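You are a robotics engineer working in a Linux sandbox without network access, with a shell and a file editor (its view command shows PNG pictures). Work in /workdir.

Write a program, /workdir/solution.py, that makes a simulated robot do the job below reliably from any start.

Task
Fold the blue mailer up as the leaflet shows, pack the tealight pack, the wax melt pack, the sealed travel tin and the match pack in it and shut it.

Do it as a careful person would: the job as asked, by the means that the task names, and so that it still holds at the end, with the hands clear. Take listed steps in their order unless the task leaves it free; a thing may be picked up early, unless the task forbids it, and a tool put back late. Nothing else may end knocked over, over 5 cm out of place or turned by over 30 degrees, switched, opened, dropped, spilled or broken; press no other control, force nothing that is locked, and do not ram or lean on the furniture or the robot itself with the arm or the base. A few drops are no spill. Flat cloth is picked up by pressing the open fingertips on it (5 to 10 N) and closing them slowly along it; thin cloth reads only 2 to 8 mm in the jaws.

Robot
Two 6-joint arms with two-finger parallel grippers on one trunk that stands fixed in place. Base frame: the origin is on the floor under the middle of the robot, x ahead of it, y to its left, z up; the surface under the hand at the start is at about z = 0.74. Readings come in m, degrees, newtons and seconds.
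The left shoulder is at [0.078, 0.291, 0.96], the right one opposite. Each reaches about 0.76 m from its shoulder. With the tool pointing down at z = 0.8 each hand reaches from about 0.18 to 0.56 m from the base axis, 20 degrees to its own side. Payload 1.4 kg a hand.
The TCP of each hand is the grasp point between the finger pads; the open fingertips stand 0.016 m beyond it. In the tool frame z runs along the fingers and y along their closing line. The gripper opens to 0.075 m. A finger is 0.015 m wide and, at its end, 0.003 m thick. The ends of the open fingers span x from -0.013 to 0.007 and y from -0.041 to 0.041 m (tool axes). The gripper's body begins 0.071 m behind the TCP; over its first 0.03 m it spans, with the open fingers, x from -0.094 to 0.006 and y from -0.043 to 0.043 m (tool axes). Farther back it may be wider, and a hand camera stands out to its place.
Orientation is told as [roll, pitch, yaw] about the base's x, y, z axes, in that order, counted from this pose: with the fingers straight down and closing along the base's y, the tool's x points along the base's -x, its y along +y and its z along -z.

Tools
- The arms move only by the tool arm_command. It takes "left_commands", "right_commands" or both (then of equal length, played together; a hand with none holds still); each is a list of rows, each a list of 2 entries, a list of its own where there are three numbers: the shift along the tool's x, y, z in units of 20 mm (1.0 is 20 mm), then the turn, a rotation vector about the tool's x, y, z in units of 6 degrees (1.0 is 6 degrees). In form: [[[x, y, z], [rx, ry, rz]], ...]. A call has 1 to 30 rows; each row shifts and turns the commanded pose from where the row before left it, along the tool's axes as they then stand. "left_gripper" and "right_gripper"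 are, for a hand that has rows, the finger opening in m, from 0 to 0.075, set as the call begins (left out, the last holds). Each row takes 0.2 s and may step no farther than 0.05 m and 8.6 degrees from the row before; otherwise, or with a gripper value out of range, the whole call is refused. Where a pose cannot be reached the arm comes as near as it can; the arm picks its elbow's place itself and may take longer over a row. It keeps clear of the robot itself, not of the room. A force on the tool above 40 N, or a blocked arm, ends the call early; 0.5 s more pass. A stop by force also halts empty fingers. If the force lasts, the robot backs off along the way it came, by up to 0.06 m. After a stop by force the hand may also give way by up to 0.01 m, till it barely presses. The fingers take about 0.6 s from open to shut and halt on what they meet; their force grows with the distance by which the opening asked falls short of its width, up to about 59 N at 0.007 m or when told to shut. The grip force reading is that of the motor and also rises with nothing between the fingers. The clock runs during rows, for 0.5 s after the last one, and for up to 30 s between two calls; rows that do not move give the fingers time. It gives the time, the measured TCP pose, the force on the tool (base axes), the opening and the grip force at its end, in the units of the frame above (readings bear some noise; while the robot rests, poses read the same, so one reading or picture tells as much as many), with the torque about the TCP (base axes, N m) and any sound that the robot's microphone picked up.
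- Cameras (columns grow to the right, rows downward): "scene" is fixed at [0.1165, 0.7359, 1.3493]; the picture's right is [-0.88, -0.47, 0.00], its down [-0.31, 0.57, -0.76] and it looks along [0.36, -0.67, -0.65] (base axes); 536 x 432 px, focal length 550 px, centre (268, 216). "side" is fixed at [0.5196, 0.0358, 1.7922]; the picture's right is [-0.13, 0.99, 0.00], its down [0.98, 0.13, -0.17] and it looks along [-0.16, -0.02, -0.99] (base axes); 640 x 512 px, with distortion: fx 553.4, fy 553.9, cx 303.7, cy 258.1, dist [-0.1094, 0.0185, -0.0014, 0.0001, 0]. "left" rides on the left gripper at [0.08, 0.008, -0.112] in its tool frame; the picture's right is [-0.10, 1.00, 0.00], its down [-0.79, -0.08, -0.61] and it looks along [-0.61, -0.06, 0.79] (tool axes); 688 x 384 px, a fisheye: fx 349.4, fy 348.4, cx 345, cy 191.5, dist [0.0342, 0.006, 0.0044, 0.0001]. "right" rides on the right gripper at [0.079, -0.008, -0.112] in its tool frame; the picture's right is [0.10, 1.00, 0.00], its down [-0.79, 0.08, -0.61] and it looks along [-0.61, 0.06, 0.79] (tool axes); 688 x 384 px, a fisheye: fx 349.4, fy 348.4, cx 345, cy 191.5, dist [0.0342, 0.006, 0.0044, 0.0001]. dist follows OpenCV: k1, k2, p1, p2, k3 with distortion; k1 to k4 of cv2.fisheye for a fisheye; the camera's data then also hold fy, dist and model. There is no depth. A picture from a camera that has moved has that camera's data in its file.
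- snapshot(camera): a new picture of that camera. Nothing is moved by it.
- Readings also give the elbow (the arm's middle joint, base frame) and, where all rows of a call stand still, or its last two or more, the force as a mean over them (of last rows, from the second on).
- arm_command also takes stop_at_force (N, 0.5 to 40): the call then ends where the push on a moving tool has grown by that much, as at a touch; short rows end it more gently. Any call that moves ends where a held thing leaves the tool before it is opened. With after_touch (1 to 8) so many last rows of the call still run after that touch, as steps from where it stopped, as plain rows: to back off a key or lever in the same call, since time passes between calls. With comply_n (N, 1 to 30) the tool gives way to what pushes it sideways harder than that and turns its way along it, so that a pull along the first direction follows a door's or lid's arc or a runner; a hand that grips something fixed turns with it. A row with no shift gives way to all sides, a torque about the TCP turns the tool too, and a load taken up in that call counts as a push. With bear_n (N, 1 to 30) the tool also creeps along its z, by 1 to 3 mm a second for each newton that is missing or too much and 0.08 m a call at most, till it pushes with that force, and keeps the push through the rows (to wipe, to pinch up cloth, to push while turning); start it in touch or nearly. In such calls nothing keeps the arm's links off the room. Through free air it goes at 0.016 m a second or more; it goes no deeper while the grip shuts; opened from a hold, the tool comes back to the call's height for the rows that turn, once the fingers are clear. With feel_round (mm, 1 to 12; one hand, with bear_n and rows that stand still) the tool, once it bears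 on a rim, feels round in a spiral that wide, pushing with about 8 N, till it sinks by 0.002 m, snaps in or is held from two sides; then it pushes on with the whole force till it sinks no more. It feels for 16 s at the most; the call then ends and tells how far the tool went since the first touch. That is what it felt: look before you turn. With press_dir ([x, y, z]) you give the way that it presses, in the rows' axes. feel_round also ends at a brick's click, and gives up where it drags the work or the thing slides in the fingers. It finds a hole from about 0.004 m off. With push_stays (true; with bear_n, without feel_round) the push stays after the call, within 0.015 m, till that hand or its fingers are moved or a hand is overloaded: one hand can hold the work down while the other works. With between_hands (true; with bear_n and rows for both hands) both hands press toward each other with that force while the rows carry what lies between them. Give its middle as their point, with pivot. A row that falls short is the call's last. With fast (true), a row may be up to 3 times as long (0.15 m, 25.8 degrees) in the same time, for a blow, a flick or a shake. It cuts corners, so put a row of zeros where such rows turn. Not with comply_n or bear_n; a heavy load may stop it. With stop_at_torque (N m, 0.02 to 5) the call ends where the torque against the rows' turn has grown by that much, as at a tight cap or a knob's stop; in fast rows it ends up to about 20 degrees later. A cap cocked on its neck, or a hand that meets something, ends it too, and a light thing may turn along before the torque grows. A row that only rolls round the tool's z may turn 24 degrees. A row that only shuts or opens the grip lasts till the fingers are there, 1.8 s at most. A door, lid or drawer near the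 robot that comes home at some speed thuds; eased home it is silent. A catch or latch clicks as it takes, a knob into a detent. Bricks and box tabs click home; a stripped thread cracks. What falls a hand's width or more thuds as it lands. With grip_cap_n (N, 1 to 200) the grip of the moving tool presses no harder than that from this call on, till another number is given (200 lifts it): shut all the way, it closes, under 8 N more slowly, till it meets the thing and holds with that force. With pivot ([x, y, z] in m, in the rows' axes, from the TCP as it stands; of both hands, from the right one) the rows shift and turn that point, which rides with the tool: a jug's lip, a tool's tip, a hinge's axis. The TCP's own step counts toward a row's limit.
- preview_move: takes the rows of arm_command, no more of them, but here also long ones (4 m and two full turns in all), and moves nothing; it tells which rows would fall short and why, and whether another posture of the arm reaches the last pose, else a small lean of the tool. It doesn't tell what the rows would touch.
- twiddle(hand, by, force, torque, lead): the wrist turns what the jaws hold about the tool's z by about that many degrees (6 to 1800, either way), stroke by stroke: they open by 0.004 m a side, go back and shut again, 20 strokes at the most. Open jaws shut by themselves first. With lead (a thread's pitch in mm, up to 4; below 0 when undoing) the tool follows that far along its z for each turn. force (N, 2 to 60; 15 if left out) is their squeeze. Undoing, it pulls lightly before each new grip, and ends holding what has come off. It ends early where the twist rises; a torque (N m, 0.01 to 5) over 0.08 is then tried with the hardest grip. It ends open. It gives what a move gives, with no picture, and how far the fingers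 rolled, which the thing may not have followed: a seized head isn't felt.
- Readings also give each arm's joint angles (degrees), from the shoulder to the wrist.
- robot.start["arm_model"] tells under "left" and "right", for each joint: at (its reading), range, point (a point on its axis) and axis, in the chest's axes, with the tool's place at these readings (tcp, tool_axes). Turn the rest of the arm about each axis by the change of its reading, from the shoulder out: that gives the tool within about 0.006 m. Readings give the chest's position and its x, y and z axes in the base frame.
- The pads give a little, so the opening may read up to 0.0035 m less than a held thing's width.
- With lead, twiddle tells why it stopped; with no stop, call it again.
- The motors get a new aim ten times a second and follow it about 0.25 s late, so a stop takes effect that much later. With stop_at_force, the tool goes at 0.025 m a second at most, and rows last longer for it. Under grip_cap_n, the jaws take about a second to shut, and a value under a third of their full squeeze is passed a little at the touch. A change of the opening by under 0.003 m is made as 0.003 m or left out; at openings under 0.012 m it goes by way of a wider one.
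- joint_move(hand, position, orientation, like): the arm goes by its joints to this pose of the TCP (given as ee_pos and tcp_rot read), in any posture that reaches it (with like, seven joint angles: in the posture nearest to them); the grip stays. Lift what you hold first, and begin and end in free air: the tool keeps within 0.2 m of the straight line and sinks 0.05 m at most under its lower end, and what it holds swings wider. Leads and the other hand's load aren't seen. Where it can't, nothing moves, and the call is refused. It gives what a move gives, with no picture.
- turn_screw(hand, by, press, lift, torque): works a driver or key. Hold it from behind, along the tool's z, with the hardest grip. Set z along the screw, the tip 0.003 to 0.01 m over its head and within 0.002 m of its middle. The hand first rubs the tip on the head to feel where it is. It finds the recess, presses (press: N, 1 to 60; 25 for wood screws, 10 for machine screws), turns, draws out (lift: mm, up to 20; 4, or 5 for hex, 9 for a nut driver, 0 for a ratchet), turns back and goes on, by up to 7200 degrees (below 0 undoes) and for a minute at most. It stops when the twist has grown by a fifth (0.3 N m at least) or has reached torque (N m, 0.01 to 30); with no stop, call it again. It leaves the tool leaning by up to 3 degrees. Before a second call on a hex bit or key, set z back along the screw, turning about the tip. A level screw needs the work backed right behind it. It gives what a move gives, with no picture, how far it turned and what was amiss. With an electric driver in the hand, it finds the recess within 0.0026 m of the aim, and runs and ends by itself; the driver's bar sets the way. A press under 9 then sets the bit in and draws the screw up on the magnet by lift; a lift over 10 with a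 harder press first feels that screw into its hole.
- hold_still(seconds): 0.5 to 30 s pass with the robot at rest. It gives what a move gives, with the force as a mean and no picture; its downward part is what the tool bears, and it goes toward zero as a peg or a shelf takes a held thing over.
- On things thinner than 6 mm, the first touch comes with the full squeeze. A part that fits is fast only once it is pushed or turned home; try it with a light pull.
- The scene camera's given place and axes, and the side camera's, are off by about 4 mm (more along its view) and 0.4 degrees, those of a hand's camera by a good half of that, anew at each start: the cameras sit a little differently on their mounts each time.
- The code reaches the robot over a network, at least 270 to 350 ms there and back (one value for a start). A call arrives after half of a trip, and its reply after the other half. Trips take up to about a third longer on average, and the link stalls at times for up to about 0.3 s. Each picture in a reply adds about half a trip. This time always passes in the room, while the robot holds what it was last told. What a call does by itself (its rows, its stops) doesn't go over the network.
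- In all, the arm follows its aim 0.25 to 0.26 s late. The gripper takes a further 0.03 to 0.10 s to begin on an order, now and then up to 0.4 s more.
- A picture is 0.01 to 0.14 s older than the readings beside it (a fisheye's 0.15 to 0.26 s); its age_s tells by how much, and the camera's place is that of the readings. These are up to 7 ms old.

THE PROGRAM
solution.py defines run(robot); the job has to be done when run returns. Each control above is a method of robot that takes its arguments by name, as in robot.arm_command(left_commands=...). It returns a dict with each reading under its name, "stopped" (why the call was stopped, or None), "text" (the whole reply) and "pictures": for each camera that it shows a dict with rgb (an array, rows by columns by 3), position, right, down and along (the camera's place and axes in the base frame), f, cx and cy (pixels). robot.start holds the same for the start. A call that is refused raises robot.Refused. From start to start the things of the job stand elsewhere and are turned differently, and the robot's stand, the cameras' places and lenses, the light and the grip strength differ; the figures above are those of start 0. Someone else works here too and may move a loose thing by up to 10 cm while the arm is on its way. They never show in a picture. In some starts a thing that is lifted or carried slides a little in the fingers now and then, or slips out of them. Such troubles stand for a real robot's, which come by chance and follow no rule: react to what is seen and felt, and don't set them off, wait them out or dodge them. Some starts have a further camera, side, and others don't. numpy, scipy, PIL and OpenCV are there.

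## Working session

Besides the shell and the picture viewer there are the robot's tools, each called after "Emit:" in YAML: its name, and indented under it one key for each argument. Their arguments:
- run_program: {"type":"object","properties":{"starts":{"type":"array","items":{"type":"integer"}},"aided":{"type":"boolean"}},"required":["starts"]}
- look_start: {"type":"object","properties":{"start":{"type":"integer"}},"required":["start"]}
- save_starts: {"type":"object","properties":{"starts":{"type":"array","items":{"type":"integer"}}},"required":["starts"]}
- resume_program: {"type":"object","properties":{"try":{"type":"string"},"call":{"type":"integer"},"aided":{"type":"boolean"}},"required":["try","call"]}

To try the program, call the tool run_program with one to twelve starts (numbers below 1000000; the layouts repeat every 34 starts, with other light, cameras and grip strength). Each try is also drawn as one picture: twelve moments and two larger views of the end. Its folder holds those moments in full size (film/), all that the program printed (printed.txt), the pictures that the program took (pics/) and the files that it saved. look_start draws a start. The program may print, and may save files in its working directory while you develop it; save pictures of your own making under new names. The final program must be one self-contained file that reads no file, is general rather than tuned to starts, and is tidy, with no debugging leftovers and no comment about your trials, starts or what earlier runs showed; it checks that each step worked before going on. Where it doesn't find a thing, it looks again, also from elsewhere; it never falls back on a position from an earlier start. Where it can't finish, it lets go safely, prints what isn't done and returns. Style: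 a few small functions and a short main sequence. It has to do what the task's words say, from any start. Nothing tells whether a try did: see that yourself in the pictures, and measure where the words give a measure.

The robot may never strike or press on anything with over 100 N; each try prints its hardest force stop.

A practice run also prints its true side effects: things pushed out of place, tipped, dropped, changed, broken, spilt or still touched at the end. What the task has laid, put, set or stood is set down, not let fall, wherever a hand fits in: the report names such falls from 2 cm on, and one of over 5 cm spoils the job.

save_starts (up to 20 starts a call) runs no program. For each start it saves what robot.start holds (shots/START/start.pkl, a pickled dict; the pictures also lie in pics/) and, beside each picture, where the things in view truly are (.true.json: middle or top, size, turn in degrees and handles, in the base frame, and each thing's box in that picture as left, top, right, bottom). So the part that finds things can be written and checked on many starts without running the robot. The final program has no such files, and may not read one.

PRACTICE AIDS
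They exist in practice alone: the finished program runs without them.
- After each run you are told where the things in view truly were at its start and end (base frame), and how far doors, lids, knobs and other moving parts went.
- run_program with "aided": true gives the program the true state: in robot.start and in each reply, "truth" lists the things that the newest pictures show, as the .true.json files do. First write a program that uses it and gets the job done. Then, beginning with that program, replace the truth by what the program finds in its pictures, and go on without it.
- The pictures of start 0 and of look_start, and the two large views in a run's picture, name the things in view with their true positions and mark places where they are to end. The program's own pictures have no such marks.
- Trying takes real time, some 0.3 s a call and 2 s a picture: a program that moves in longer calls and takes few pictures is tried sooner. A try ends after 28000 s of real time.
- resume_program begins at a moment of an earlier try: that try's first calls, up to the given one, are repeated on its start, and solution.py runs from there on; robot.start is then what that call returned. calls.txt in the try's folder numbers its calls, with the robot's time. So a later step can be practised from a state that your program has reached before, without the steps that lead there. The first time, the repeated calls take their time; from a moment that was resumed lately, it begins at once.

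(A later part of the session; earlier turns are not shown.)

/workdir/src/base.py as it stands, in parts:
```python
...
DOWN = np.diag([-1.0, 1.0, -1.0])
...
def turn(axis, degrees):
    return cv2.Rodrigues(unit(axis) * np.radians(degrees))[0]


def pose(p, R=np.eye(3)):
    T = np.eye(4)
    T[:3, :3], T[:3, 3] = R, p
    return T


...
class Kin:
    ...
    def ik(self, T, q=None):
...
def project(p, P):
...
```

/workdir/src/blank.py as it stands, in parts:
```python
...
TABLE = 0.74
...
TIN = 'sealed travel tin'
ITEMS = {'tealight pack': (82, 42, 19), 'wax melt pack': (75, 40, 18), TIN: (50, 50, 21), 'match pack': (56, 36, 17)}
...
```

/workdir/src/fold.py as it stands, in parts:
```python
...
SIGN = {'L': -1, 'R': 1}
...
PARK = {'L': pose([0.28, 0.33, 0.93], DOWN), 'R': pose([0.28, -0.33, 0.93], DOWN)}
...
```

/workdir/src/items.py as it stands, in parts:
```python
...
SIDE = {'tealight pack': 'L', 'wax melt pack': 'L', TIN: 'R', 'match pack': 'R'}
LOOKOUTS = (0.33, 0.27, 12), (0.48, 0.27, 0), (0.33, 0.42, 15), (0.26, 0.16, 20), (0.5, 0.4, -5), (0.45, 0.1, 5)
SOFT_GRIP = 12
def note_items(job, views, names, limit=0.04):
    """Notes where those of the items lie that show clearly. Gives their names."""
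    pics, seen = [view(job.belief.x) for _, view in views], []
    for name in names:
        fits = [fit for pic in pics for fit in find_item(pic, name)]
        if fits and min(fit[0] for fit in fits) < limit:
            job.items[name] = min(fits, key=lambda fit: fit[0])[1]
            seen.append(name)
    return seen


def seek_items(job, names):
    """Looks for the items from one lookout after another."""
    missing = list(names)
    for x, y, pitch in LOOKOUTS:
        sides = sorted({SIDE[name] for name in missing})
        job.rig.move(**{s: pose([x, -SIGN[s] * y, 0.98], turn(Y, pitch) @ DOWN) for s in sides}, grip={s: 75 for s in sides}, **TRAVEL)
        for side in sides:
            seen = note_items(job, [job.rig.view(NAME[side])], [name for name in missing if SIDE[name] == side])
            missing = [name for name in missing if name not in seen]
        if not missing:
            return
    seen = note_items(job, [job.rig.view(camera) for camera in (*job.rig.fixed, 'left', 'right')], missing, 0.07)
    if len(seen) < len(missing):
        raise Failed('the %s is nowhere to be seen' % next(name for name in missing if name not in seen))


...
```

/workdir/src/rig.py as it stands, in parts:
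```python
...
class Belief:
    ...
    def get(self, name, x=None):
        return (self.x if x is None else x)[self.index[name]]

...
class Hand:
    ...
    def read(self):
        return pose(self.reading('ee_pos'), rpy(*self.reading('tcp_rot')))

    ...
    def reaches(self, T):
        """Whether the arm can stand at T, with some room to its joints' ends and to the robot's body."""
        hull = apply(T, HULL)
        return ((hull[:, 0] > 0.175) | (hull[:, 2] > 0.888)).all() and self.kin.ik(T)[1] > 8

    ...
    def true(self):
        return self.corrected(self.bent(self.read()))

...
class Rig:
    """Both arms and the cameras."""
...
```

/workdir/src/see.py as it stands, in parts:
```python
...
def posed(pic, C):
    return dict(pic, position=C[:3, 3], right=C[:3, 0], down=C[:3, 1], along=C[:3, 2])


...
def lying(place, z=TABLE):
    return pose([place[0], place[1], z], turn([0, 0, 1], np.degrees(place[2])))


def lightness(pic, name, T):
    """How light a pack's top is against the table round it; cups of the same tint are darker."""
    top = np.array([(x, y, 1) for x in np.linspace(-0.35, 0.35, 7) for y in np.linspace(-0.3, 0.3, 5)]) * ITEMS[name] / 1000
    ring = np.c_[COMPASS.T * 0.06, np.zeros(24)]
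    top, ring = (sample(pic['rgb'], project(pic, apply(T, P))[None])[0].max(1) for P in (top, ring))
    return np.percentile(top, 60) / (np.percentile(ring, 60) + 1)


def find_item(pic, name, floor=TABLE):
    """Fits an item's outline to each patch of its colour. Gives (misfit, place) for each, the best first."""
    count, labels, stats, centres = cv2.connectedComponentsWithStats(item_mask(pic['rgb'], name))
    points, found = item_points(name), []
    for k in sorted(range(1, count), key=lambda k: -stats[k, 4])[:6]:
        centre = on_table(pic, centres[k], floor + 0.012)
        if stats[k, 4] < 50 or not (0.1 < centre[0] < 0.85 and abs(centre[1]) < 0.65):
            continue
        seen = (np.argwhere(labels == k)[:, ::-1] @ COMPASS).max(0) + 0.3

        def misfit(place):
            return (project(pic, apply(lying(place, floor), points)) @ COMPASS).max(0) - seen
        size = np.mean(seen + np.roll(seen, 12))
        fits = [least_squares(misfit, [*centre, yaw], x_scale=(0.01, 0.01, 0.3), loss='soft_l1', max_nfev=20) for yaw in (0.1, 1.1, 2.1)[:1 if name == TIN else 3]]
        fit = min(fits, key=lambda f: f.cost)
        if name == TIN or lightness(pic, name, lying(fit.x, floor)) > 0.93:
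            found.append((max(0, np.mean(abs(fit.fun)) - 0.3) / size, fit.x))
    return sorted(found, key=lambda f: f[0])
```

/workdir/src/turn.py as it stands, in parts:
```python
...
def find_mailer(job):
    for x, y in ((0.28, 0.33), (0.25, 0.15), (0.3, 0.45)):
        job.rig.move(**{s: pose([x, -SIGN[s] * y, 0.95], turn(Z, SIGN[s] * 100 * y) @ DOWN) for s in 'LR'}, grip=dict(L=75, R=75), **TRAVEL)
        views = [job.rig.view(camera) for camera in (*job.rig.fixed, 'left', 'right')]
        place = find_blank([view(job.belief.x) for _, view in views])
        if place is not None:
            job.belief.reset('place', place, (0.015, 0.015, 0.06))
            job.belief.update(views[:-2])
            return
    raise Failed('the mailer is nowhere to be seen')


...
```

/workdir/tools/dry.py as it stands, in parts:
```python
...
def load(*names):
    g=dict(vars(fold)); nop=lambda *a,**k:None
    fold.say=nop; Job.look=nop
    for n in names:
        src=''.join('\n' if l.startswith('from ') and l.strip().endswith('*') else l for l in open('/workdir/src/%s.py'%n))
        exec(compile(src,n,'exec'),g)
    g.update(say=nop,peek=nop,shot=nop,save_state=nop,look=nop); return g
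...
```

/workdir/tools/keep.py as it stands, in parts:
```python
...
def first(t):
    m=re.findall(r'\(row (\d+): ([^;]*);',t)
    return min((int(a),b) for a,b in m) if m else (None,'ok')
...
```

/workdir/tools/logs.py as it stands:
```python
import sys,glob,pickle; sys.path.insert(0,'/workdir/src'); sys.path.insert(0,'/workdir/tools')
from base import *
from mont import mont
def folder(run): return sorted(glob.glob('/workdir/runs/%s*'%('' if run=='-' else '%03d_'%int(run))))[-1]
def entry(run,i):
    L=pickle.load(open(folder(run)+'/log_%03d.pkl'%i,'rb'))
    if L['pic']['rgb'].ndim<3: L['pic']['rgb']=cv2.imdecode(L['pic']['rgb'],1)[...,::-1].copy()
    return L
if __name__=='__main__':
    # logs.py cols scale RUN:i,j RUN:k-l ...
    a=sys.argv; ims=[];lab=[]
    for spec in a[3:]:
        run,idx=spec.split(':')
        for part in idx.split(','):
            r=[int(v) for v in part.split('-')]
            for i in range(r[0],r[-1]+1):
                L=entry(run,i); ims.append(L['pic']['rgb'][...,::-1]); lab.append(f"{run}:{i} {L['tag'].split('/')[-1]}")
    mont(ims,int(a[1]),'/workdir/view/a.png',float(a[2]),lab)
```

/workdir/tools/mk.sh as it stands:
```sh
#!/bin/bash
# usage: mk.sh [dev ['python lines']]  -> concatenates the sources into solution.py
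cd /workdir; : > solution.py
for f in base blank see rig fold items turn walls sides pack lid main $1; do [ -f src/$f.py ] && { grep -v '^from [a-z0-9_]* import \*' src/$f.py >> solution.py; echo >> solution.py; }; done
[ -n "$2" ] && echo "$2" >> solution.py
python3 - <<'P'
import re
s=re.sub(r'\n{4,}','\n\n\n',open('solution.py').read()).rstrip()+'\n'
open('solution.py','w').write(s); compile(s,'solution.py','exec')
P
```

```bash
cd /workdir; python3 - <<'P'
import re
s=open('src/see.py').read()
s=s.replace('''def find_item(pic, name, floor=TABLE):
    """Fits an item's outline to each patch of its colour. Gives (misfit, place) for each, the best first."""''','''def find_item(pic, name, known=None, floor=TABLE):
    """Fits an item's outline to each patch of its colour. Gives (misfit, place) for each, the best first.
    Only near its known place may it be dark, as in the hand's shadow."""''')
s=s.replace('''        if name == TIN or lightness(pic, name, lying(fit.x, floor)) > 0.93:''','''        if name == TIN or (known is not None and np.linalg.norm(fit.x[:2] - known[:2]) < 0.04) or lightness(pic, name, lying(fit.x, floor)) > 0.93:''')
open('src/see.py','w').write(s)
s=open('src/items.py').read()
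s=s.replace("find_item(pic, name)]","find_item(pic, name, job.items.get(name))]")
s=s.replace("pose([x, -SIGN[s] * y, 0.98]","pose([x, -SIGN[s] * y, 0.95]")
open('src/items.py','w').write(s)
s=open('tools/logs.py').read()
s=s.replace("""def folder(run): return sorted(glob.glob('/workdir/runs/%s*'%('' if run=='-' else '%03d_'%int(run))))[-1]""","""def folder(run):
    run,_,start=str(run).partition('.')
    return sorted(glob.glob('/workdir/runs/%s%s'%('*' if run=='-' else '%03d_'%int(run),'start'+start if start else '*')))[-1]""")
open('tools/logs.py','w').write(s)
P
python3 - <<'P'
import sys,pickle; sys.path.insert(0,'/workdir/src')
from items import *
class R: pass
r=R(); r.start=pickle.load(open('/workdir/shots/0/start.pkl','rb'))
rig=Rig(r)
for x,y,p in LOOKOUTS:
    print(x,y,p,[ (round(rig.hands[s].kin.ik(pose([x,-SIGN[s]*y,z],turn(Y,p)@DOWN))[1])) for s in 'LR' for z in (0.93,0.95,0.98)])
for s in 'LR': print(rig.hands[s].kin.ik(PARK[s])[1])
for x,y in ((0.28, 0.33), (0.25, 0.15), (0.3, 0.45)): print([round(rig.hands[s].kin.ik(pose([x, -SIGN[s] * y, 0.95], turn(Z, SIGN[s] * 100 * y) @ DOWN))[1]) for s in 'LR'])
P
cat runs/052_start16/log.txt | cut -c1-200 | head -70
```

```text
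0.33 0.27 12 [11, 7, 0, 11, 7, 0]
0.48 0.27 0 [4, -1, -15, 4, -1, -16]
0.33 0.42 15 [7, 3, -4, 7, 3, -4]
0.26 0.16 20 [9, 5, -2, 9, 5, -2]
0.5 0.4 -5 [6, -1, -99, 6, -1, -99]
0.45 0.1 5 [-99, -99, -99, -99, -99, -99]
24.07318538633661
24.078879407960358
[19, 19]
[19, 19]
[19, 19]
   0.0 c0 ===== survey
   0.0 c1 !! find_mailer/odd  left joints allow a turn about the tool's z of: [80.0, -160.0] right joints allow a turn about the tool's z of: [160.0, -80.0]
   2.1 c1   survey/find_mailer  | L 276 330 195 e -3 -1 0 F 0.3 0.1 -0.3 w75.0 | R 279 -331 196 e -1 -1 1 F 0.0 -0.0 -0.7 w75.0
   2.1 c5 #4 survey/find_mailer n729 ag0.97 at 332 27 196 err -3 -3 0
   2.1 c6 !! calibrate/odd  left joints allow a turn about the tool's z of: [150.0, -90.0]
   7.7 c6   survey/calibrate  | L -60 -46 116 e 2 -1 1 F 0.2 -0.2 -0.2 w75.0
   7.7 c7 #5 survey/calibrate n230 ag0.99 at 332 27 196 err -3 -3 0
   7.7 c8 !! calibrate/odd  left joints allow a turn about the tool's z of: [180.0, -60.0]
  10.7 c8   survey/calibrate  | L -104 38 85 e 0 -1 -2 F 0.2 -0.1 0.6 w75.0
  10.7 c9 #6 survey/calibrate n132 ag0.99 at 330 26 196 err -5 -4 0
  10.7 c10 !! calibrate/odd  left joints allow a turn about the tool's z of: [110.0, -130.0]
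  13.9 c10   survey/calibrate  | L -50 -103 77 e -0 -1 -1 F -0.0 0.0 0.1 w75.0
  13.9 c11 #7 survey/calibrate n209 ag1.00 at 330 27 196 err -5 -3 0
  13.9 c12 !! calibrate/odd  left joints allow a turn about the tool's z of: [100.0, -140.0]
  17.2 c12   survey/calibrate  | L -85 5 98 e 3 -1 2 F -1.0 0.3 -1.3 w75.0
  17.2 c13 #8 survey/calibrate n189 ag0.99 at 329 27 196 err -6 -3 0
  17.2 c14 !! calibrate/odd  left joints allow a turn about the tool's z of: [70.0, -170.0]
  20.2 c14   survey/calibrate  | L -11 2 106 e -2 -0 2 F 0.1 -0.2 -0.5 w75.0
  20.2 c15 #9 survey/calibrate n219 ag0.99 at 329 28 196 err -6 -2 0
  20.2 c16 !! calibrate/odd  left joints allow a turn about the tool's z of: [100.0, -140.0]
  23.4 c16   survey/calibrate  | L -129 -83 62 e 2 -1 -3 F 0.1 0.0 1.3 w75.0
  23.4 c17 #10 survey/calibrate n201 ag0.99 at 329 28 196 err -6 -2 0
  23.4 c18 !! calibrate/odd  left joints allow a turn about the tool's z of: [120.0, -130.0]
  26.5 c18   survey/calibrate  | L -36 -303 174 e 1 0 -1 F -0.2 0.0 0.7 w75.0
  26.5 c19 !! calibrate/odd  right joints allow a turn about the tool's z of: [80.0, -160.0]
  29.7 c19   survey/calibrate  | R -32 72 116 e -1 0 2 F 0.5 0.2 -0.2 w75.0
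  29.7 c20 #11 survey/calibrate n221 ag0.99 at 330 29 196 err -5 -1 0
  29.7 c21 !! calibrate/odd  right joints allow a turn about the tool's z of: [60.0, -180.0]
  32.7 c21   survey/calibrate  | R -110 24 86 e -0 -0 -2 F -0.2 -0.1 0.4 w75.0
  32.7 c22 #12 survey/calibrate n118 ag0.99 at 331 28 196 err -4 -2 0
  32.7 c23 !! calibrate/odd  right joints allow a turn about the tool's z of: [120.0, -120.0]
  35.6 c23   survey/calibrate  | R 13 111 75 e -1 0 -3 F 0.5 0.8 1.4 w75.0
  35.6 c24 #13 survey/calibrate n165 ag0.99 at 331 29 196 err -4 -1 0
  35.6 c25 !! calibrate/odd  right joints allow a turn about the tool's z of: [130.0, -100.0]
  39.0 c25   survey/calibrate  | R -76 42 96 e 0 -0 -0 F 0.2 0.3 0.2 w75.0
  39.0 c26 #14 survey/calibrate n148 ag0.99 at 331 30 196 err -4 -0 0
  39.0 c27 !! calibrate/odd  right joints allow a turn about the tool's z of: [160.0, -80.0]
  41.9 c27   survey/calibrate  | R -8 6 106 e -2 2 1 F 0.3 -0.1 -0.2 w75.0
  41.9 c28 #15 survey/calibrate n184 ag0.99 at 331 30 196 err -4 -0 0
  41.9 c29 !! calibrate/odd  right joints allow a turn about the tool's z of: [130.0, -110.0]
  45.1 c29   survey/calibrate  | R -63 143 63 e 1 1 -2 F -0.1 -0.3 0.7 w75.0
  45.1 c30 #16 survey/calibrate n196 ag0.99 at 331 30 196 err -4 -0 0
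  45.1 c31 !! calibrate/odd  right joints allow a turn about the tool's z of: [130.0, -120.0]
  48.4 c31   survey/calibrate  | R 150 330 172 e -1 -1 -2 F -0.0 0.2 1.8 w75.0
  48.4 c32 !! seek_items/odd  right hand out of reach, approached as far as the arm can: row 3 (row 3: joint 4 at its end (1 is at the shoulder); short by 0.007 m and 1.0 degrees) left joints allow a 
  49.9 c32 FAILED a hand could not get to its place
  49.9 c35 #19 PEEK failed at 331 30 196 err -4 -0 0
```

```bash
cd /workdir; cat > /tmp/lk.py <<'P'
import sys,pickle,json; sys.path.insert(0,'/workdir/src')
from items import *
class R: pass
r=R(); r.start=pickle.load(open('/workdir/shots/0/start.pkl','rb'))
rig=Rig(r)
P={n:[] for n in ITEMS}
import glob
for k in range(34):
    T={}
    for f in glob.glob(f'/workdir/shots/{k}/pics/*.true.json'):
        d=json.load(open(f)); d=d if isinstance(d,list) else d.get('things',d)
        for t in d: T[t['name']]=t
    for n in ITEMS:
        if n in T: P[n].append(T[n]['centre'])
for n in P: a=np.array(P[n]); print(n,len(a),a.min(0),a.max(0))
L=np.array(P['tealight pack']+P['wax melt pack']); Rr=np.array(P[TIN]+P['match pack'])
for x,y,z,p in [(0.33,0.27,0.92,12),(0.3,0.27,0.93,8),(0.3,0.28,0.94,5),(0.45,0.27,0.92,0),(0.45,0.27,0.92,-5),(0.33,0.42,0.91,10),(0.26,0.16,0.91,20),(0.5,0.4,0.91,-8),(0.42,0.1,0.92,0),(0.42,0.1,0.92,-8)]:
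    o=[]
    for s,A in (('L',L),('R',Rr)):
        H=rig.hands[s]; T=pose([x,-SIGN[s]*y,z],turn(Y,p)@DOWN); pic=posed(r.start['pictures'][H.name],T@H.mount); uv=project(pic,A)
        o+=[round(H.kin.ik(T)[1]),H.reaches(T),round(((uv>(40,40))&(uv<(650,290))).all(1).mean(),2)]
    print(x,y,z,p,o)
P
python3 /tmp/lk.py
```

```text
tealight pack 34 [0.249 0.141 0.749] [0.594 0.455 0.749]
wax melt pack 34 [0.283 0.143 0.749] [0.692 0.495 0.749]
sealed travel tin 34 [ 0.207 -0.505  0.75 ] [ 0.693 -0.121  0.75 ]
match pack 34 [ 0.246 -0.435  0.748] [ 0.7   -0.064  0.748]
0.33 0.27 0.92 12 [13, np.True_, np.float64(0.74), 13, np.True_, np.float64(0.68)]
0.3 0.27 0.93 8 [17, np.True_, np.float64(0.78), 17, np.True_, np.float64(0.69)]
0.3 0.28 0.94 5 [17, np.True_, np.float64(0.88), 17, np.True_, np.float64(0.79)]
0.45 0.27 0.92 0 [13, np.True_, np.float64(0.51), 13, np.True_, np.float64(0.57)]
0.45 0.27 0.92 -5 [21, np.True_, np.float64(0.49), 21, np.True_, np.float64(0.54)]
0.33 0.42 0.91 10 [16, np.True_, np.float64(0.75), 16, np.True_, np.float64(0.69)]
0.26 0.16 0.91 20 [13, np.True_, np.float64(0.5), 13, np.True_, np.float64(0.41)]
0.5 0.4 0.91 -8 [17, np.True_, np.float64(0.38), 17, np.True_, np.float64(0.46)]
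0.42 0.1 0.92 0 [10, np.True_, np.float64(0.54), 10, np.True_, np.float64(0.63)]
0.42 0.1 0.92 -8 [22, np.True_, np.float64(0.5), 22, np.True_, np.float64(0.57)]
```

```bash
cd /workdir; python3 - <<'P'
s=open('src/items.py').read()
s=s.replace("LOOKOUTS = (0.33, 0.27, 12), (0.48, 0.27, 0), (0.33, 0.42, 15), (0.26, 0.16, 20), (0.5, 0.4, -5), (0.45, 0.1, 5)","LOOKOUTS = (0.29, 0.28, 2), (0.45, 0.27, -5), (0.33, 0.42, 4), (0.26, 0.16, 14), (0.5, 0.4, -14), (0.42, 0.1, -10)")
s=s.replace("pose([x, -SIGN[s] * y, 0.95], turn(Y, pitch)","pose([x, -SIGN[s] * y, 0.93], turn(Y, pitch)")
open('src/items.py','w').write(s)
P
python3 - <<'P'
import sys,pickle; sys.path.insert(0,'/workdir/src')
from items import *
class R: pass
r=R(); r.start=pickle.load(open('/workdir/shots/0/start.pkl','rb'))
rig=Rig(r)
for x,y,p in LOOKOUTS:
    print(x,y,p,[ (round(rig.hands[s].kin.ik(pose([x,-SIGN[s]*y,z],turn(Y,p)@DOWN))[1])) for s in 'LR' for z in (0.93,)])
P
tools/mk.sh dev
```

```text
0.29 0.28 2 [22, 22]
0.45 0.27 -5 [19, 19]
0.33 0.42 4 [18, 18]
0.26 0.16 14 [13, 13]
0.5 0.4 -14 [24, 24]
0.42 0.1 -10 [23, 23]
```

Emit:
run_program:
  starts: [3,16,24,7]
  aided: true

```text
start 3: the program ran to its end; ended at 100 s after 61 calls; force stops 1, the hardest at 50 N; side effects: sampler box back is still touched; picture: runs/053_start3/film.png
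truly, at the start (base frame, m): blue mailer middle [0.454, -0.006, 0.741], turned -91.0 degrees; tealight pack middle [0.342, 0.173, 0.749], turned 23.0 degrees; blue mailer inside top [0.458, -0.006, 0.743], turned -91.0 degrees; wax melt pack middle [0.633, 0.259, 0.749], turned -49.0 degrees; sealed travel tin middle [0.413, -0.314, 0.75], turned -1.0 degrees; match pack middle [0.582, -0.28, 0.748], turned 88.0 degrees; blue mailer left front ear middle [0.369, 0.111, 0.741], turned to -0.0 degrees (shut 90.0, open 0.0); blue mailer front wall middle [0.367, -0.005, 0.741], turned to 0.0 degrees (shut 90.0, open 0.0); blue mailer left outer wall middle [0.456, 0.117, 0.741], turned to -0.0 degrees (shut 90.0, open 0.0); blue mailer left wall top middle [0.457, 0.149, 0.741], turned to 0.0 degrees (shut 90.0, open 0.0); blue mailer left inner wall middle [0.457, 0.181, 0.741], turned to 0.0 degrees (shut 90.0, open 0.0); blue mailer left back ear middle [0.543, 0.109, 0.741], turned to 0.0 degrees (shut 90.0, open 0.0); blue mailer right front ear middle [0.366, -0.121, 0.741], turned to -0.0 degrees (shut 90.0, open 0.0); blue votive cup middle [0.44, -0.56, 0.766], turned -90.0 degrees; blue mailer back wall middle [0.543, -0.007, 0.741], turned to -0.0 degrees (shut 90.0, open 0.0); blue mailer right outer wall middle [0.453, -0.128, 0.741], turned to -0.0 degrees (shut 90.0, open 0.0)
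truly, at the end (base frame, m): blue mailer middle [0.44, -0.002, 0.742], turned -145.0 degrees; tealight pack middle [0.368, 0.298, 0.749], turned 28.0 degrees; blue mailer inside top [0.443, -0.005, 0.743], turned -145.0 degrees; wax melt pack middle [0.633, 0.259, 0.749], turned -49.0 degrees; sealed travel tin middle [0.413, -0.314, 0.75], turned -1.0 degrees; match pack middle [0.585, -0.287, 0.748], turned 92.0 degrees; blue mailer back wall middle [0.491, -0.074, 0.741], turned to -0.0 degrees (shut 90.0, open 0.0); blue mailer lid middle [0.541, -0.144, 0.742], turned to 0.0 degrees (shut 90.0, open 0.0); blue mailer right lid wing middle [0.458, -0.205, 0.742], turned to 0.0 degrees (shut 90.0, open 0.0); blue mailer tuck flap middle [0.589, -0.211, 0.742], turned to 0.0 degrees (shut 90.0, open 0.0); blue mailer right back ear middle [0.396, -0.139, 0.742], turned to 0.0 degrees (shut 90.0, open 0.0); blue mailer left back ear middle [0.585, -0.005, 0.742], turned to 0.0 degrees (shut 90.0, open 0.0); blue mailer left lid wing middle [0.626, -0.085, 0.742], turned to 0.1 degrees (shut 90.0, open 0.0); blue mailer right outer wall middle [0.34, -0.072, 0.742], turned to 0.0 degrees (shut 90.0, open 0.0); blue mailer left outer wall middle [0.54, 0.069, 0.742], turned to 0.0 degrees (shut 90.0, open 0.0); blue mailer front wall middle [0.39, 0.07, 0.742], turned to 0.0 degrees (shut 90.0, open 0.0)
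truly, parts that move: blue mailer left front ear turns from 90 (shut) to 0 (open) degrees: -0 at the start, -0 to 0.1 on the way, -0 at the end; blue mailer front wall turns from 90 (shut) to 0 (open) degrees: 0 at the start, 0 to 0 on the way, 0 at the end; blue mailer left outer wall turns from 90 (shut) to 0 (open) degrees: -0 at the start, -0 to -0 on the way, 0 at the end; blue mailer left wall top turns from 90 (shut) to 0 (open) degrees: 0 at the start, 0 to 0 on the way, 0 at the end; blue mailer left inner wall turns from 90 (shut) to 0 (open) degrees: 0 at the start, 0 to 0 on the way, 0 at the end; blue mailer left back ear turns from 90 (shut) to 0 (open) degrees: 0 at the start, 0 to 0 on the way, 0 at the end; blue mailer right front ear turns from 90 (shut) to 0 (open) degrees: -0 at the start, -0 to -0 on the way, -0 at the end; blue mailer back wall turns from 90 (shut) to 0 (open) degrees: -0 at the start, -0 to -0 on the way, -0 at the end
FAILED in raise_back at 98.2 stopped in row 11 (left hand): the force on the tool passed its limit at 50 N (the readings are from after the stop); the commanded pose is now the measured one
at 435 1 215 err -5 3 0

start 16: the program ran to its end; ended at 284 s after 162 calls; force stops 0; side effects: none; picture: runs/053_start16/film.png
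truly, at the start (base frame, m): blue mailer middle [0.335, 0.03, 0.741], turned -164.0 degrees; tealight pack middle [0.5, 0.22, 0.749], turned 154.0 degrees; blue mailer inside top [0.336, 0.026, 0.743], turned -164.0 degrees; wax melt pack middle [0.303, 0.316, 0.749], turned 153.0 degrees; sealed travel tin middle [0.207, -0.175, 0.75], turned 63.0 degrees; match pack middle [0.45, -0.28, 0.748], turned -137.0 degrees; blue mailer back wall middle [0.359, -0.055, 0.741], turned to -0.0 degrees (shut 90.0, open 0.0); blue mailer right lid wing middle [0.284, -0.167, 0.741], turned to 0.0 degrees (shut 90.0, open 0.0); blue mailer right back ear middle [0.247, -0.085, 0.741], turned to 0.0 degrees (shut 90.0, open 0.0); blue mailer left front ear middle [0.422, 0.146, 0.741], turned to -0.0 degrees (shut 90.0, open 0.0); blue mailer lid middle [0.383, -0.138, 0.741], turned to -0.0 degrees (shut 90.0, open 0.0); blue mailer front wall middle [0.31, 0.114, 0.741], turned to 0.0 degrees (shut 90.0, open 0.0); blue mailer right outer wall middle [0.217, -0.004, 0.741], turned to -0.0 degrees (shut 90.0, open 0.0); blue mailer left outer wall middle [0.452, 0.064, 0.741], turned to -0.0 degrees (shut 90.0, open 0.0); blue mailer tuck flap middle [0.406, -0.217, 0.741], turned to -0.0 degrees (shut 90.0, open 0.0); blue mailer right wall top middle [0.186, -0.013, 0.741], turned to 0.0 degrees (shut 90.0, open 0.0)
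truly, at the end (base frame, m): blue mailer middle [0.426, 0.002, 0.741], turned -90.0 degrees; tealight pack middle [0.53, 0.316, 0.749], turned 90.0 degrees; blue mailer inside top [0.43, 0.002, 0.743], turned -90.0 degrees; wax melt pack middle [0.433, 0.314, 0.749], turned 180.0 degrees; sealed travel tin middle [0.207, -0.175, 0.75], turned 63.0 degrees; match pack middle [0.433, -0.305, 0.748], turned 180.0 degrees; blue votive cup middle [0.29, -0.51, 0.766], turned -90.0 degrees; white votive cup middle [0.39, -0.51, 0.766], turned -90.0 degrees; blue mailer left inner wall middle [0.427, 0.189, 0.743], turned to -0.0 degrees (shut 90.0, open 0.0); blue mailer left front ear middle [0.363, 0.118, 0.769], turned to -3.0 degrees (shut 90.0, open 0.0); blue mailer right inner wall middle [0.426, -0.184, 0.742], turned to -0.0 degrees (shut 90.0, open 0.0); blue mailer right front ear middle [0.362, -0.114, 0.769], turned to -3.0 degrees (shut 90.0, open 0.0); blue mailer left wall top middle [0.427, 0.157, 0.742], turned to 0.1 degrees (shut 90.0, open 0.0); blue mailer right wall top middle [0.426, -0.153, 0.742], turned to -0.1 degrees (shut 90.0, open 0.0); blue mailer left outer wall middle [0.427, 0.125, 0.742], turned to 0.8 degrees (shut 90.0, open 0.0); blue mailer right outer wall middle [0.426, -0.12, 0.742], turned to 0.1 degrees (shut 90.0, open 0.0)
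truly, parts that move: blue mailer back wall turns from 90 (shut) to 0 (open) degrees: -0 at the start, -0 to 152 on the way, 80.7 at the end; blue mailer right lid wing turns from 90 (shut) to 0 (open) degrees: 0 at the start, 0 to 0 on the way, 0 at the end; blue mailer right back ear turns from 90 (shut) to 0 (open) degrees: 0 at the start, -47.7 to 0 on the way, -16.6 at the end; blue mailer left front ear turns from 90 (shut) to 0 (open) degrees: -0 at the start, -16 to -0 on the way, -3 at the end; blue mailer lid turns from 90 (shut) to 0 (open) degrees: -0 at the start, -36.6 to 27.6 on the way, -11.8 at the end; blue mailer front wall turns from 90 (shut) to 0 (open) degrees: 0 at the start, 0 to 142.3 on the way, 82.2 at the end; blue mailer right outer wall turns from 90 (shut) to 0 (open) degrees: -0 at the start, -0 to 0.5 on the way, 0.1 at the end; blue mailer left outer wall turns from 90 (shut) to 0 (open) degrees: -0 at the start, -0 to 1.2 on the way, 0.8 at the end
END 276.9 at 423 4 270 err -3 2 0 front=86(82) back=80(81) lid=-13(-12) fearL=-3(-3) bearL=-22(?) fearR=-4(-3) bearR=-19(-17)

start 24: the program ran to its end; ended at 294 s after 170 calls; force stops 0; side effects: none; picture: runs/053_start24/film.png
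truly, at the start (base frame, m): blue mailer middle [0.361, 0.126, 0.741], turned -79.0 degrees; tealight pack middle [0.409, 0.443, 0.749], turned 90.0 degrees; blue mailer inside top [0.365, 0.127, 0.743], turned -79.0 degrees; wax melt pack middle [0.562, 0.382, 0.749], turned -36.0 degrees; sealed travel tin middle [0.437, -0.214, 0.75], turned -43.0 degrees; match pack middle [0.516, -0.064, 0.748], turned -24.0 degrees; blue mailer right front ear middle [0.298, -0.004, 0.741], turned to -0.0 degrees (shut 90.0, open 0.0); blue mailer right wall top middle [0.391, -0.026, 0.741], turned to 0.0 degrees (shut 90.0, open 0.0); blue mailer right inner wall middle [0.397, -0.057, 0.741], turned to 0.0 degrees (shut 90.0, open 0.0); blue mailer right outer wall middle [0.385, 0.006, 0.741], turned to -0.0 degrees (shut 90.0, open 0.0); blue mailer front wall middle [0.275, 0.109, 0.741], turned to 0.0 degrees (shut 90.0, open 0.0); blue mailer right back ear middle [0.468, 0.029, 0.741], turned to 0.0 degrees (shut 90.0, open 0.0); blue mailer back wall middle [0.448, 0.143, 0.741], turned to -0.0 degrees (shut 90.0, open 0.0); blue mailer left front ear middle [0.254, 0.224, 0.741], turned to -0.0 degrees (shut 90.0, open 0.0); blue mailer left inner wall middle [0.326, 0.309, 0.741], turned to 0.0 degrees (shut 90.0, open 0.0); blue mailer right lid wing middle [0.553, 0.058, 0.741], turned to 0.0 degrees (shut 90.0, open 0.0)
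truly, at the end (base frame, m): blue mailer middle [0.422, 0.04, 0.741], turned -90.0 degrees; tealight pack middle [0.409, 0.443, 0.749], turned 90.0 degrees; blue mailer inside top [0.426, 0.04, 0.743], turned -90.0 degrees; wax melt pack middle [0.562, 0.382, 0.749], turned -36.0 degrees; sealed travel tin middle [0.436, -0.279, 0.75], turned -71.0 degrees; match pack middle [0.336, -0.282, 0.748], turned 0.0 degrees; blue votive cup middle [0.39, -0.41, 0.766], turned -90.0 degrees; blue mailer left front ear middle [0.357, 0.156, 0.769], turned to -4.1 degrees (shut 90.0, open 0.0); blue mailer left inner wall middle [0.421, 0.227, 0.742], turned to 0.0 degrees (shut 90.0, open 0.0); green votive cup middle [0.39, -0.51, 0.766], turned -90.0 degrees; blue mailer left wall top middle [0.422, 0.195, 0.742], turned to 0.1 degrees (shut 90.0, open 0.0); white votive cup middle [0.49, -0.41, 0.766], turned -90.0 degrees; blue mailer left outer wall middle [0.422, 0.163, 0.742], turned to 0.0 degrees (shut 90.0, open 0.0); blue mailer right inner wall middle [0.423, -0.146, 0.742], turned to -0.0 degrees (shut 90.0, open 0.0); blue mailer left lid wing middle [0.501, 0.144, 0.856], turned to 0.0 degrees (shut 90.0, open 0.0); blue mailer right front ear middle [0.358, -0.076, 0.769], turned to -4.1 degrees (shut 90.0, open 0.0)
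truly, parts that move: blue mailer right front ear turns from 90 (shut) to 0 (open) degrees: -0 at the start, -17 to 0.8 on the way, -4.1 at the end; blue mailer right wall top turns from 90 (shut) to 0 (open) degrees: 0 at the start, 0 to 0.1 on the way, 0.1 at the end; blue mailer right inner wall turns from 90 (shut) to 0 (open) degrees: 0 at the start, 0 to 0 on the way, -0 at the end; blue mailer right outer wall turns from 90 (shut) to 0 (open) degrees: -0 at the start, -0 to 0.3 on the way, 0.3 at the end; blue mailer front wall turns from 90 (shut) to 0 (open) degrees: 0 at the start, 0 to 142.6 on the way, 82.2 at the end; blue mailer right back ear turns from 90 (shut) to 0 (open) degrees: 0 at the start, -32.3 to 0 on the way, -10 at the end; blue mailer back wall turns from 90 (shut) to 0 (open) degrees: -0 at the start, -0 to 148.1 on the way, 80.2 at the end; blue mailer left front ear turns from 90 (shut) to 0 (open) degrees: -0 at the start, -17 to -0 on the way, -4.1 at the end
END 287.0 at 420 40 270 err -2 -0 0 front=86(82) back=77(80) tuck=2(?) fearL=-3(-4) bearL=-13(-10) fearR=-4(-4) bearR=-13(?)

start 7: the program ran to its end; ended at 251 s after 151 calls; force stops 0; side effects: none; picture: runs/053_start7/film.png
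truly, at the start (base frame, m): blue mailer middle [0.429, 0.11, 0.741], turned -119.0 degrees; tealight pack middle [0.348, 0.393, 0.749], turned -66.0 degrees; blue mailer inside top [0.433, 0.108, 0.743], turned -119.0 degrees; wax melt pack middle [0.631, 0.334, 0.749], turned -49.0 degrees; sealed travel tin middle [0.519, -0.223, 0.75], turned 86.0 degrees; match pack middle [0.7, -0.176, 0.748], turned -47.0 degrees; blue mailer left front ear middle [0.409, 0.254, 0.741], turned to -0.0 degrees (shut 90.0, open 0.0); blue mailer front wall middle [0.352, 0.153, 0.741], turned to 0.0 degrees (shut 90.0, open 0.0); blue mailer left outer wall middle [0.488, 0.218, 0.741], turned to -0.0 degrees (shut 90.0, open 0.0); blue mailer left wall top middle [0.503, 0.246, 0.741], turned to 0.0 degrees (shut 90.0, open 0.0); blue mailer left inner wall middle [0.519, 0.274, 0.741], turned to 0.0 degrees (shut 90.0, open 0.0); blue mailer left back ear middle [0.561, 0.171, 0.741], turned to 0.0 degrees (shut 90.0, open 0.0); blue mailer right front ear middle [0.297, 0.05, 0.741], turned to -0.0 degrees (shut 90.0, open 0.0); blue votive cup middle [0.44, -0.46, 0.766], turned -90.0 degrees; blue mailer back wall middle [0.506, 0.068, 0.741], turned to -0.0 degrees (shut 90.0, open 0.0); blue mailer right outer wall middle [0.37, 0.003, 0.741], turned to -0.0 degrees (shut 90.0, open 0.0)
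truly, at the end (base frame, m): blue mailer middle [0.442, 0.056, 0.742], turned -155.0 degrees; tealight pack middle [0.348, 0.393, 0.749], turned -66.0 degrees; blue mailer inside top [0.444, 0.053, 0.743], turned -155.0 degrees; wax melt pack middle [0.631, 0.334, 0.749], turned -49.0 degrees; sealed travel tin middle [0.44, -0.284, 0.75], turned 59.0 degrees; match pack middle [0.7, -0.176, 0.748], turned -47.0 degrees; blue votive cup middle [0.44, -0.46, 0.766], turned -90.0 degrees; blue mailer right lid wing middle [0.392, -0.079, 0.85], turned to -0.8 degrees (shut 90.0, open 0.0); blue mailer front wall middle [0.416, 0.113, 0.77], turned to 82.2 degrees (shut 90.0, open 0.0); blue mailer right front ear middle [0.31, 0.064, 0.769], turned to -1.2 degrees (shut 90.0, open 0.0); blue mailer right back ear middle [0.367, -0.056, 0.767], turned to -6.8 degrees (shut 90.0, open 0.0); green votive cup middle [0.44, -0.56, 0.766], turned -90.0 degrees; blue mailer left front ear middle [0.52, 0.163, 0.769], turned to -1.2 degrees (shut 90.0, open 0.0); blue mailer tuck flap middle [0.5, -0.066, 0.924], turned to -0.9 degrees (shut 90.0, open 0.0); white votive cup middle [0.54, -0.46, 0.766], turned -90.0 degrees; blue mailer right inner wall middle [0.273, -0.023, 0.742], turned to -0.0 degrees (shut 90.0, open 0.0)
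truly, parts that move: blue mailer left front ear turns from 90 (shut) to 0 (open) degrees: -0 at the start, -11.8 to -0 on the way, -1.2 at the end; blue mailer front wall turns from 90 (shut) to 0 (open) degrees: 0 at the start, 0 to 140.6 on the way, 82.2 at the end; blue mailer left outer wall turns from 90 (shut) to 0 (open) degrees: -0 at the start, -0 to 0.9 on the way, 0.1 at the end; blue mailer left wall top turns from 90 (shut) to 0 (open) degrees: 0 at the start, 0 to 0.1 on the way, 0.1 at the end; blue mailer left inner wall turns from 90 (shut) to 0 (open) degrees: 0 at the start, 0 to 0 on the way, -0 at the end; blue mailer left back ear turns from 90 (shut) to 0 (open) degrees: 0 at the start, -26 to 0 on the way, -6.7 at the end; blue mailer right front ear turns from 90 (shut) to 0 (open) degrees: -0 at the start, -11.8 to -0 on the way, -1.2 at the end; blue mailer back wall turns from 90 (shut) to 0 (open) degrees: -0 at the start, -0 to 145.9 on the way, 79.1 at the end
END 243.6 at 413 140 239 err -47 42 49 front=83(82) back=78(79) lid=-9(-7) fearL=-5(?) bearL=-10(?) bearR=-11(-7)
```

```bash
cd /workdir; sed -n '/===== lay_out/,$p' runs/053_start3/log.txt | cut -c1-220; echo; sed -n '/===== face_robot/,$p' runs/053_start7/log.txt | cut -c1-220
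```

```text
  40.9 c30 ===== lay_out
  44.1 c31   pick/come_over  | L -179 -114 77 e 0 0 4 F 0.2 0.3 -2.5 w75.0
  44.1 c32 #17 ITEM pick/come_over  | tealig 339 174 23 err -3 1 -0
  46.6 c33   put_aside/pick  | L -177 -115 7 e 1 0 3 F 0.2 0.2 -2.3 w68.0
  51.0 c34   put_aside/pick  | L -177 -115 6 e 0 -0 2 F 0.2 0.1 -1.5 w41.0
  53.7 c35   clear_table/put_aside  | L -307 -90 37 e 2 1 1 F 0.1 -0.2 -0.5 w41.0
  55.7 c36   put_aside/set_down  | L -308 -92 5 e 0 -0 -1 F -0.1 0.1 -1.6 w41.0
  57.3 c37   put_aside/set_down  | L -308 -92 4 e 0 -1 -2 F -0.0 -0.1 1.5 w49.9
  58.9 c38   clear_table/put_aside  | L -308 -93 73 e -0 -2 -3 F -0.0 0.0 1.5 w49.9
  60.5 c40 #18 ITEM clear_table/put_aside  | tealig 364 304 28 err -4 6 0
  63.0 c41   lay_out/clear_table  | L -331 -174 174 e 2 1 -1 F -0.1 -0.1 0.4 w75.0
  66.6 c42   turn_blank/lead_blank  | L -162 -75 61 e -2 -1 1 F -0.0 0.3 -0.6 w0.0 | R 97 240 63 e 2 1 3 F -0.4 0.8 -0.8 w0.0
  66.6 c45 #21 LOOK turn_blank/lead_blank n626 ag0.83 at 451 -5 270 err -3 1 1 0.8s
  73.3 c46   turn_blank/lead_blank  | L -143 -54 -0 e 7 10 -0 F 1.4 1.7 -2.9 w0.0 | R 100 239 4 e 16 8 4 F -3.1 -3.7 -3.8 w0.0
  82.3 c48   turn_blank/lead_blank  | L -168 17 -3 e -22 -121 -3 F 3.6 14.4 -19.8 w0.0 | R 159 -16 3 e -21 34 3 F -0.9 -1.4 -2.0 w0.0
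  85.0 c49   turn_blank/lead_blank  | L -158 144 54 e -0 -2 -6 F -0.3 -0.8 1.5 w0.0 | R 191 -63 57 e 1 -3 -3 F -0.1 -0.3 1.7 w0.0
  85.0 c52 #24 LOOK turn_blank/lead_blank n39 ag0.72 at 461 48 189 err 23 47 -26 0.8s
  85.0 c52 ===== raise_back
  89.8 c53   raise_back/crack_lid  | R 1 282 56 e 1 1 2 F -0.2 -0.4 -0.6 w28.0
  93.1 c54   crack_lid/hold  | L -7 87 53 e -7 -13 -21 F 1.4 0.7 3.7 w0.0
  93.1 c57 #27 LOOK crack_lid/hold n620 ag0.99 at 435 1 215 err -3 -0 0 0.7s
  93.1 c58 !! crack_lid/hold stopped in row 11 (left hand): the force on the tool passed its limit at 50 N (the readings are from after the stop); the commanded pose is now the measured one stops so far: 1, the hardest a
  98.2 c58 FAILED stopped in row 11 (left hand): the force on the tool passed its limit at 50 N (the readings are from after the stop); the commanded pose is now the measured one
  98.2 c61 #30 PEEK failed at 435 1 215 err -5 3 0

 223.1 c133 ===== face_robot
 227.4 c134   face_robot  | L -131 -256 171 e 1 -1 -3 F -0.3 -0.3 2.8 w0.0
 228.8 c135   face_robot/pinch  | R -62 -9 73 e -52 49 -12 F 0.2 -0.7 -1.3 w39.9
 228.8 c138 #53 LOOK face_robot/pinch n415 ag0.97 at 454 103 190 err -5 4 -1 fearL=-5(?) bearR=-11(-7) 0.6s
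 232.5 c139   face_robot/pinch  | R -58 -14 18 e -48 44 -7 F -0.7 0.1 0.2 w39.9
 234.1 c140   face_robot/pinch  | R -58 -14 18 e -48 44 -7 F 0.0 -0.5 -0.3 w0.0
 239.0 c141   face_robot/carry  | R -104 56 25 e -1 1 -0 F 0.0 -0.4 -0.1 w0.0
 240.1 c142   face_robot/let_go  | R -11 -59 25 e -1 -1 -0 F 0.3 -0.1 0.0 w0.0
 241.7 c143   face_robot/let_go  | R -12 -58 24 e -2 0 -1 F 0.0 -0.1 0.4 w39.9
 243.6 c144   face_robot/let_go  | R -13 -59 82 e -3 -1 -3 F 0.1 -0.2 0.9 w39.9
 243.6 c147 #56 LOOK face_robot n36 ag0.53 at 413 140 239 err -47 42 49 bearR=-11(-7) 1.2s
 243.6 c150 #59 PEEK end at 413 140 239 err -47 42 49 front=83(82) back=78(79) lid=-9(-7) fearL=-5(?) bearL=-10(?) bearR=-11(-7)
 250.9 c151   park  | L 94 -213 173 e 1 0 -2 F 0.1 -0.4 1.3 w0.0 | R -465 128 173 e 6 0 -1 F -0.4 -0.1 0.7 w39.9
```

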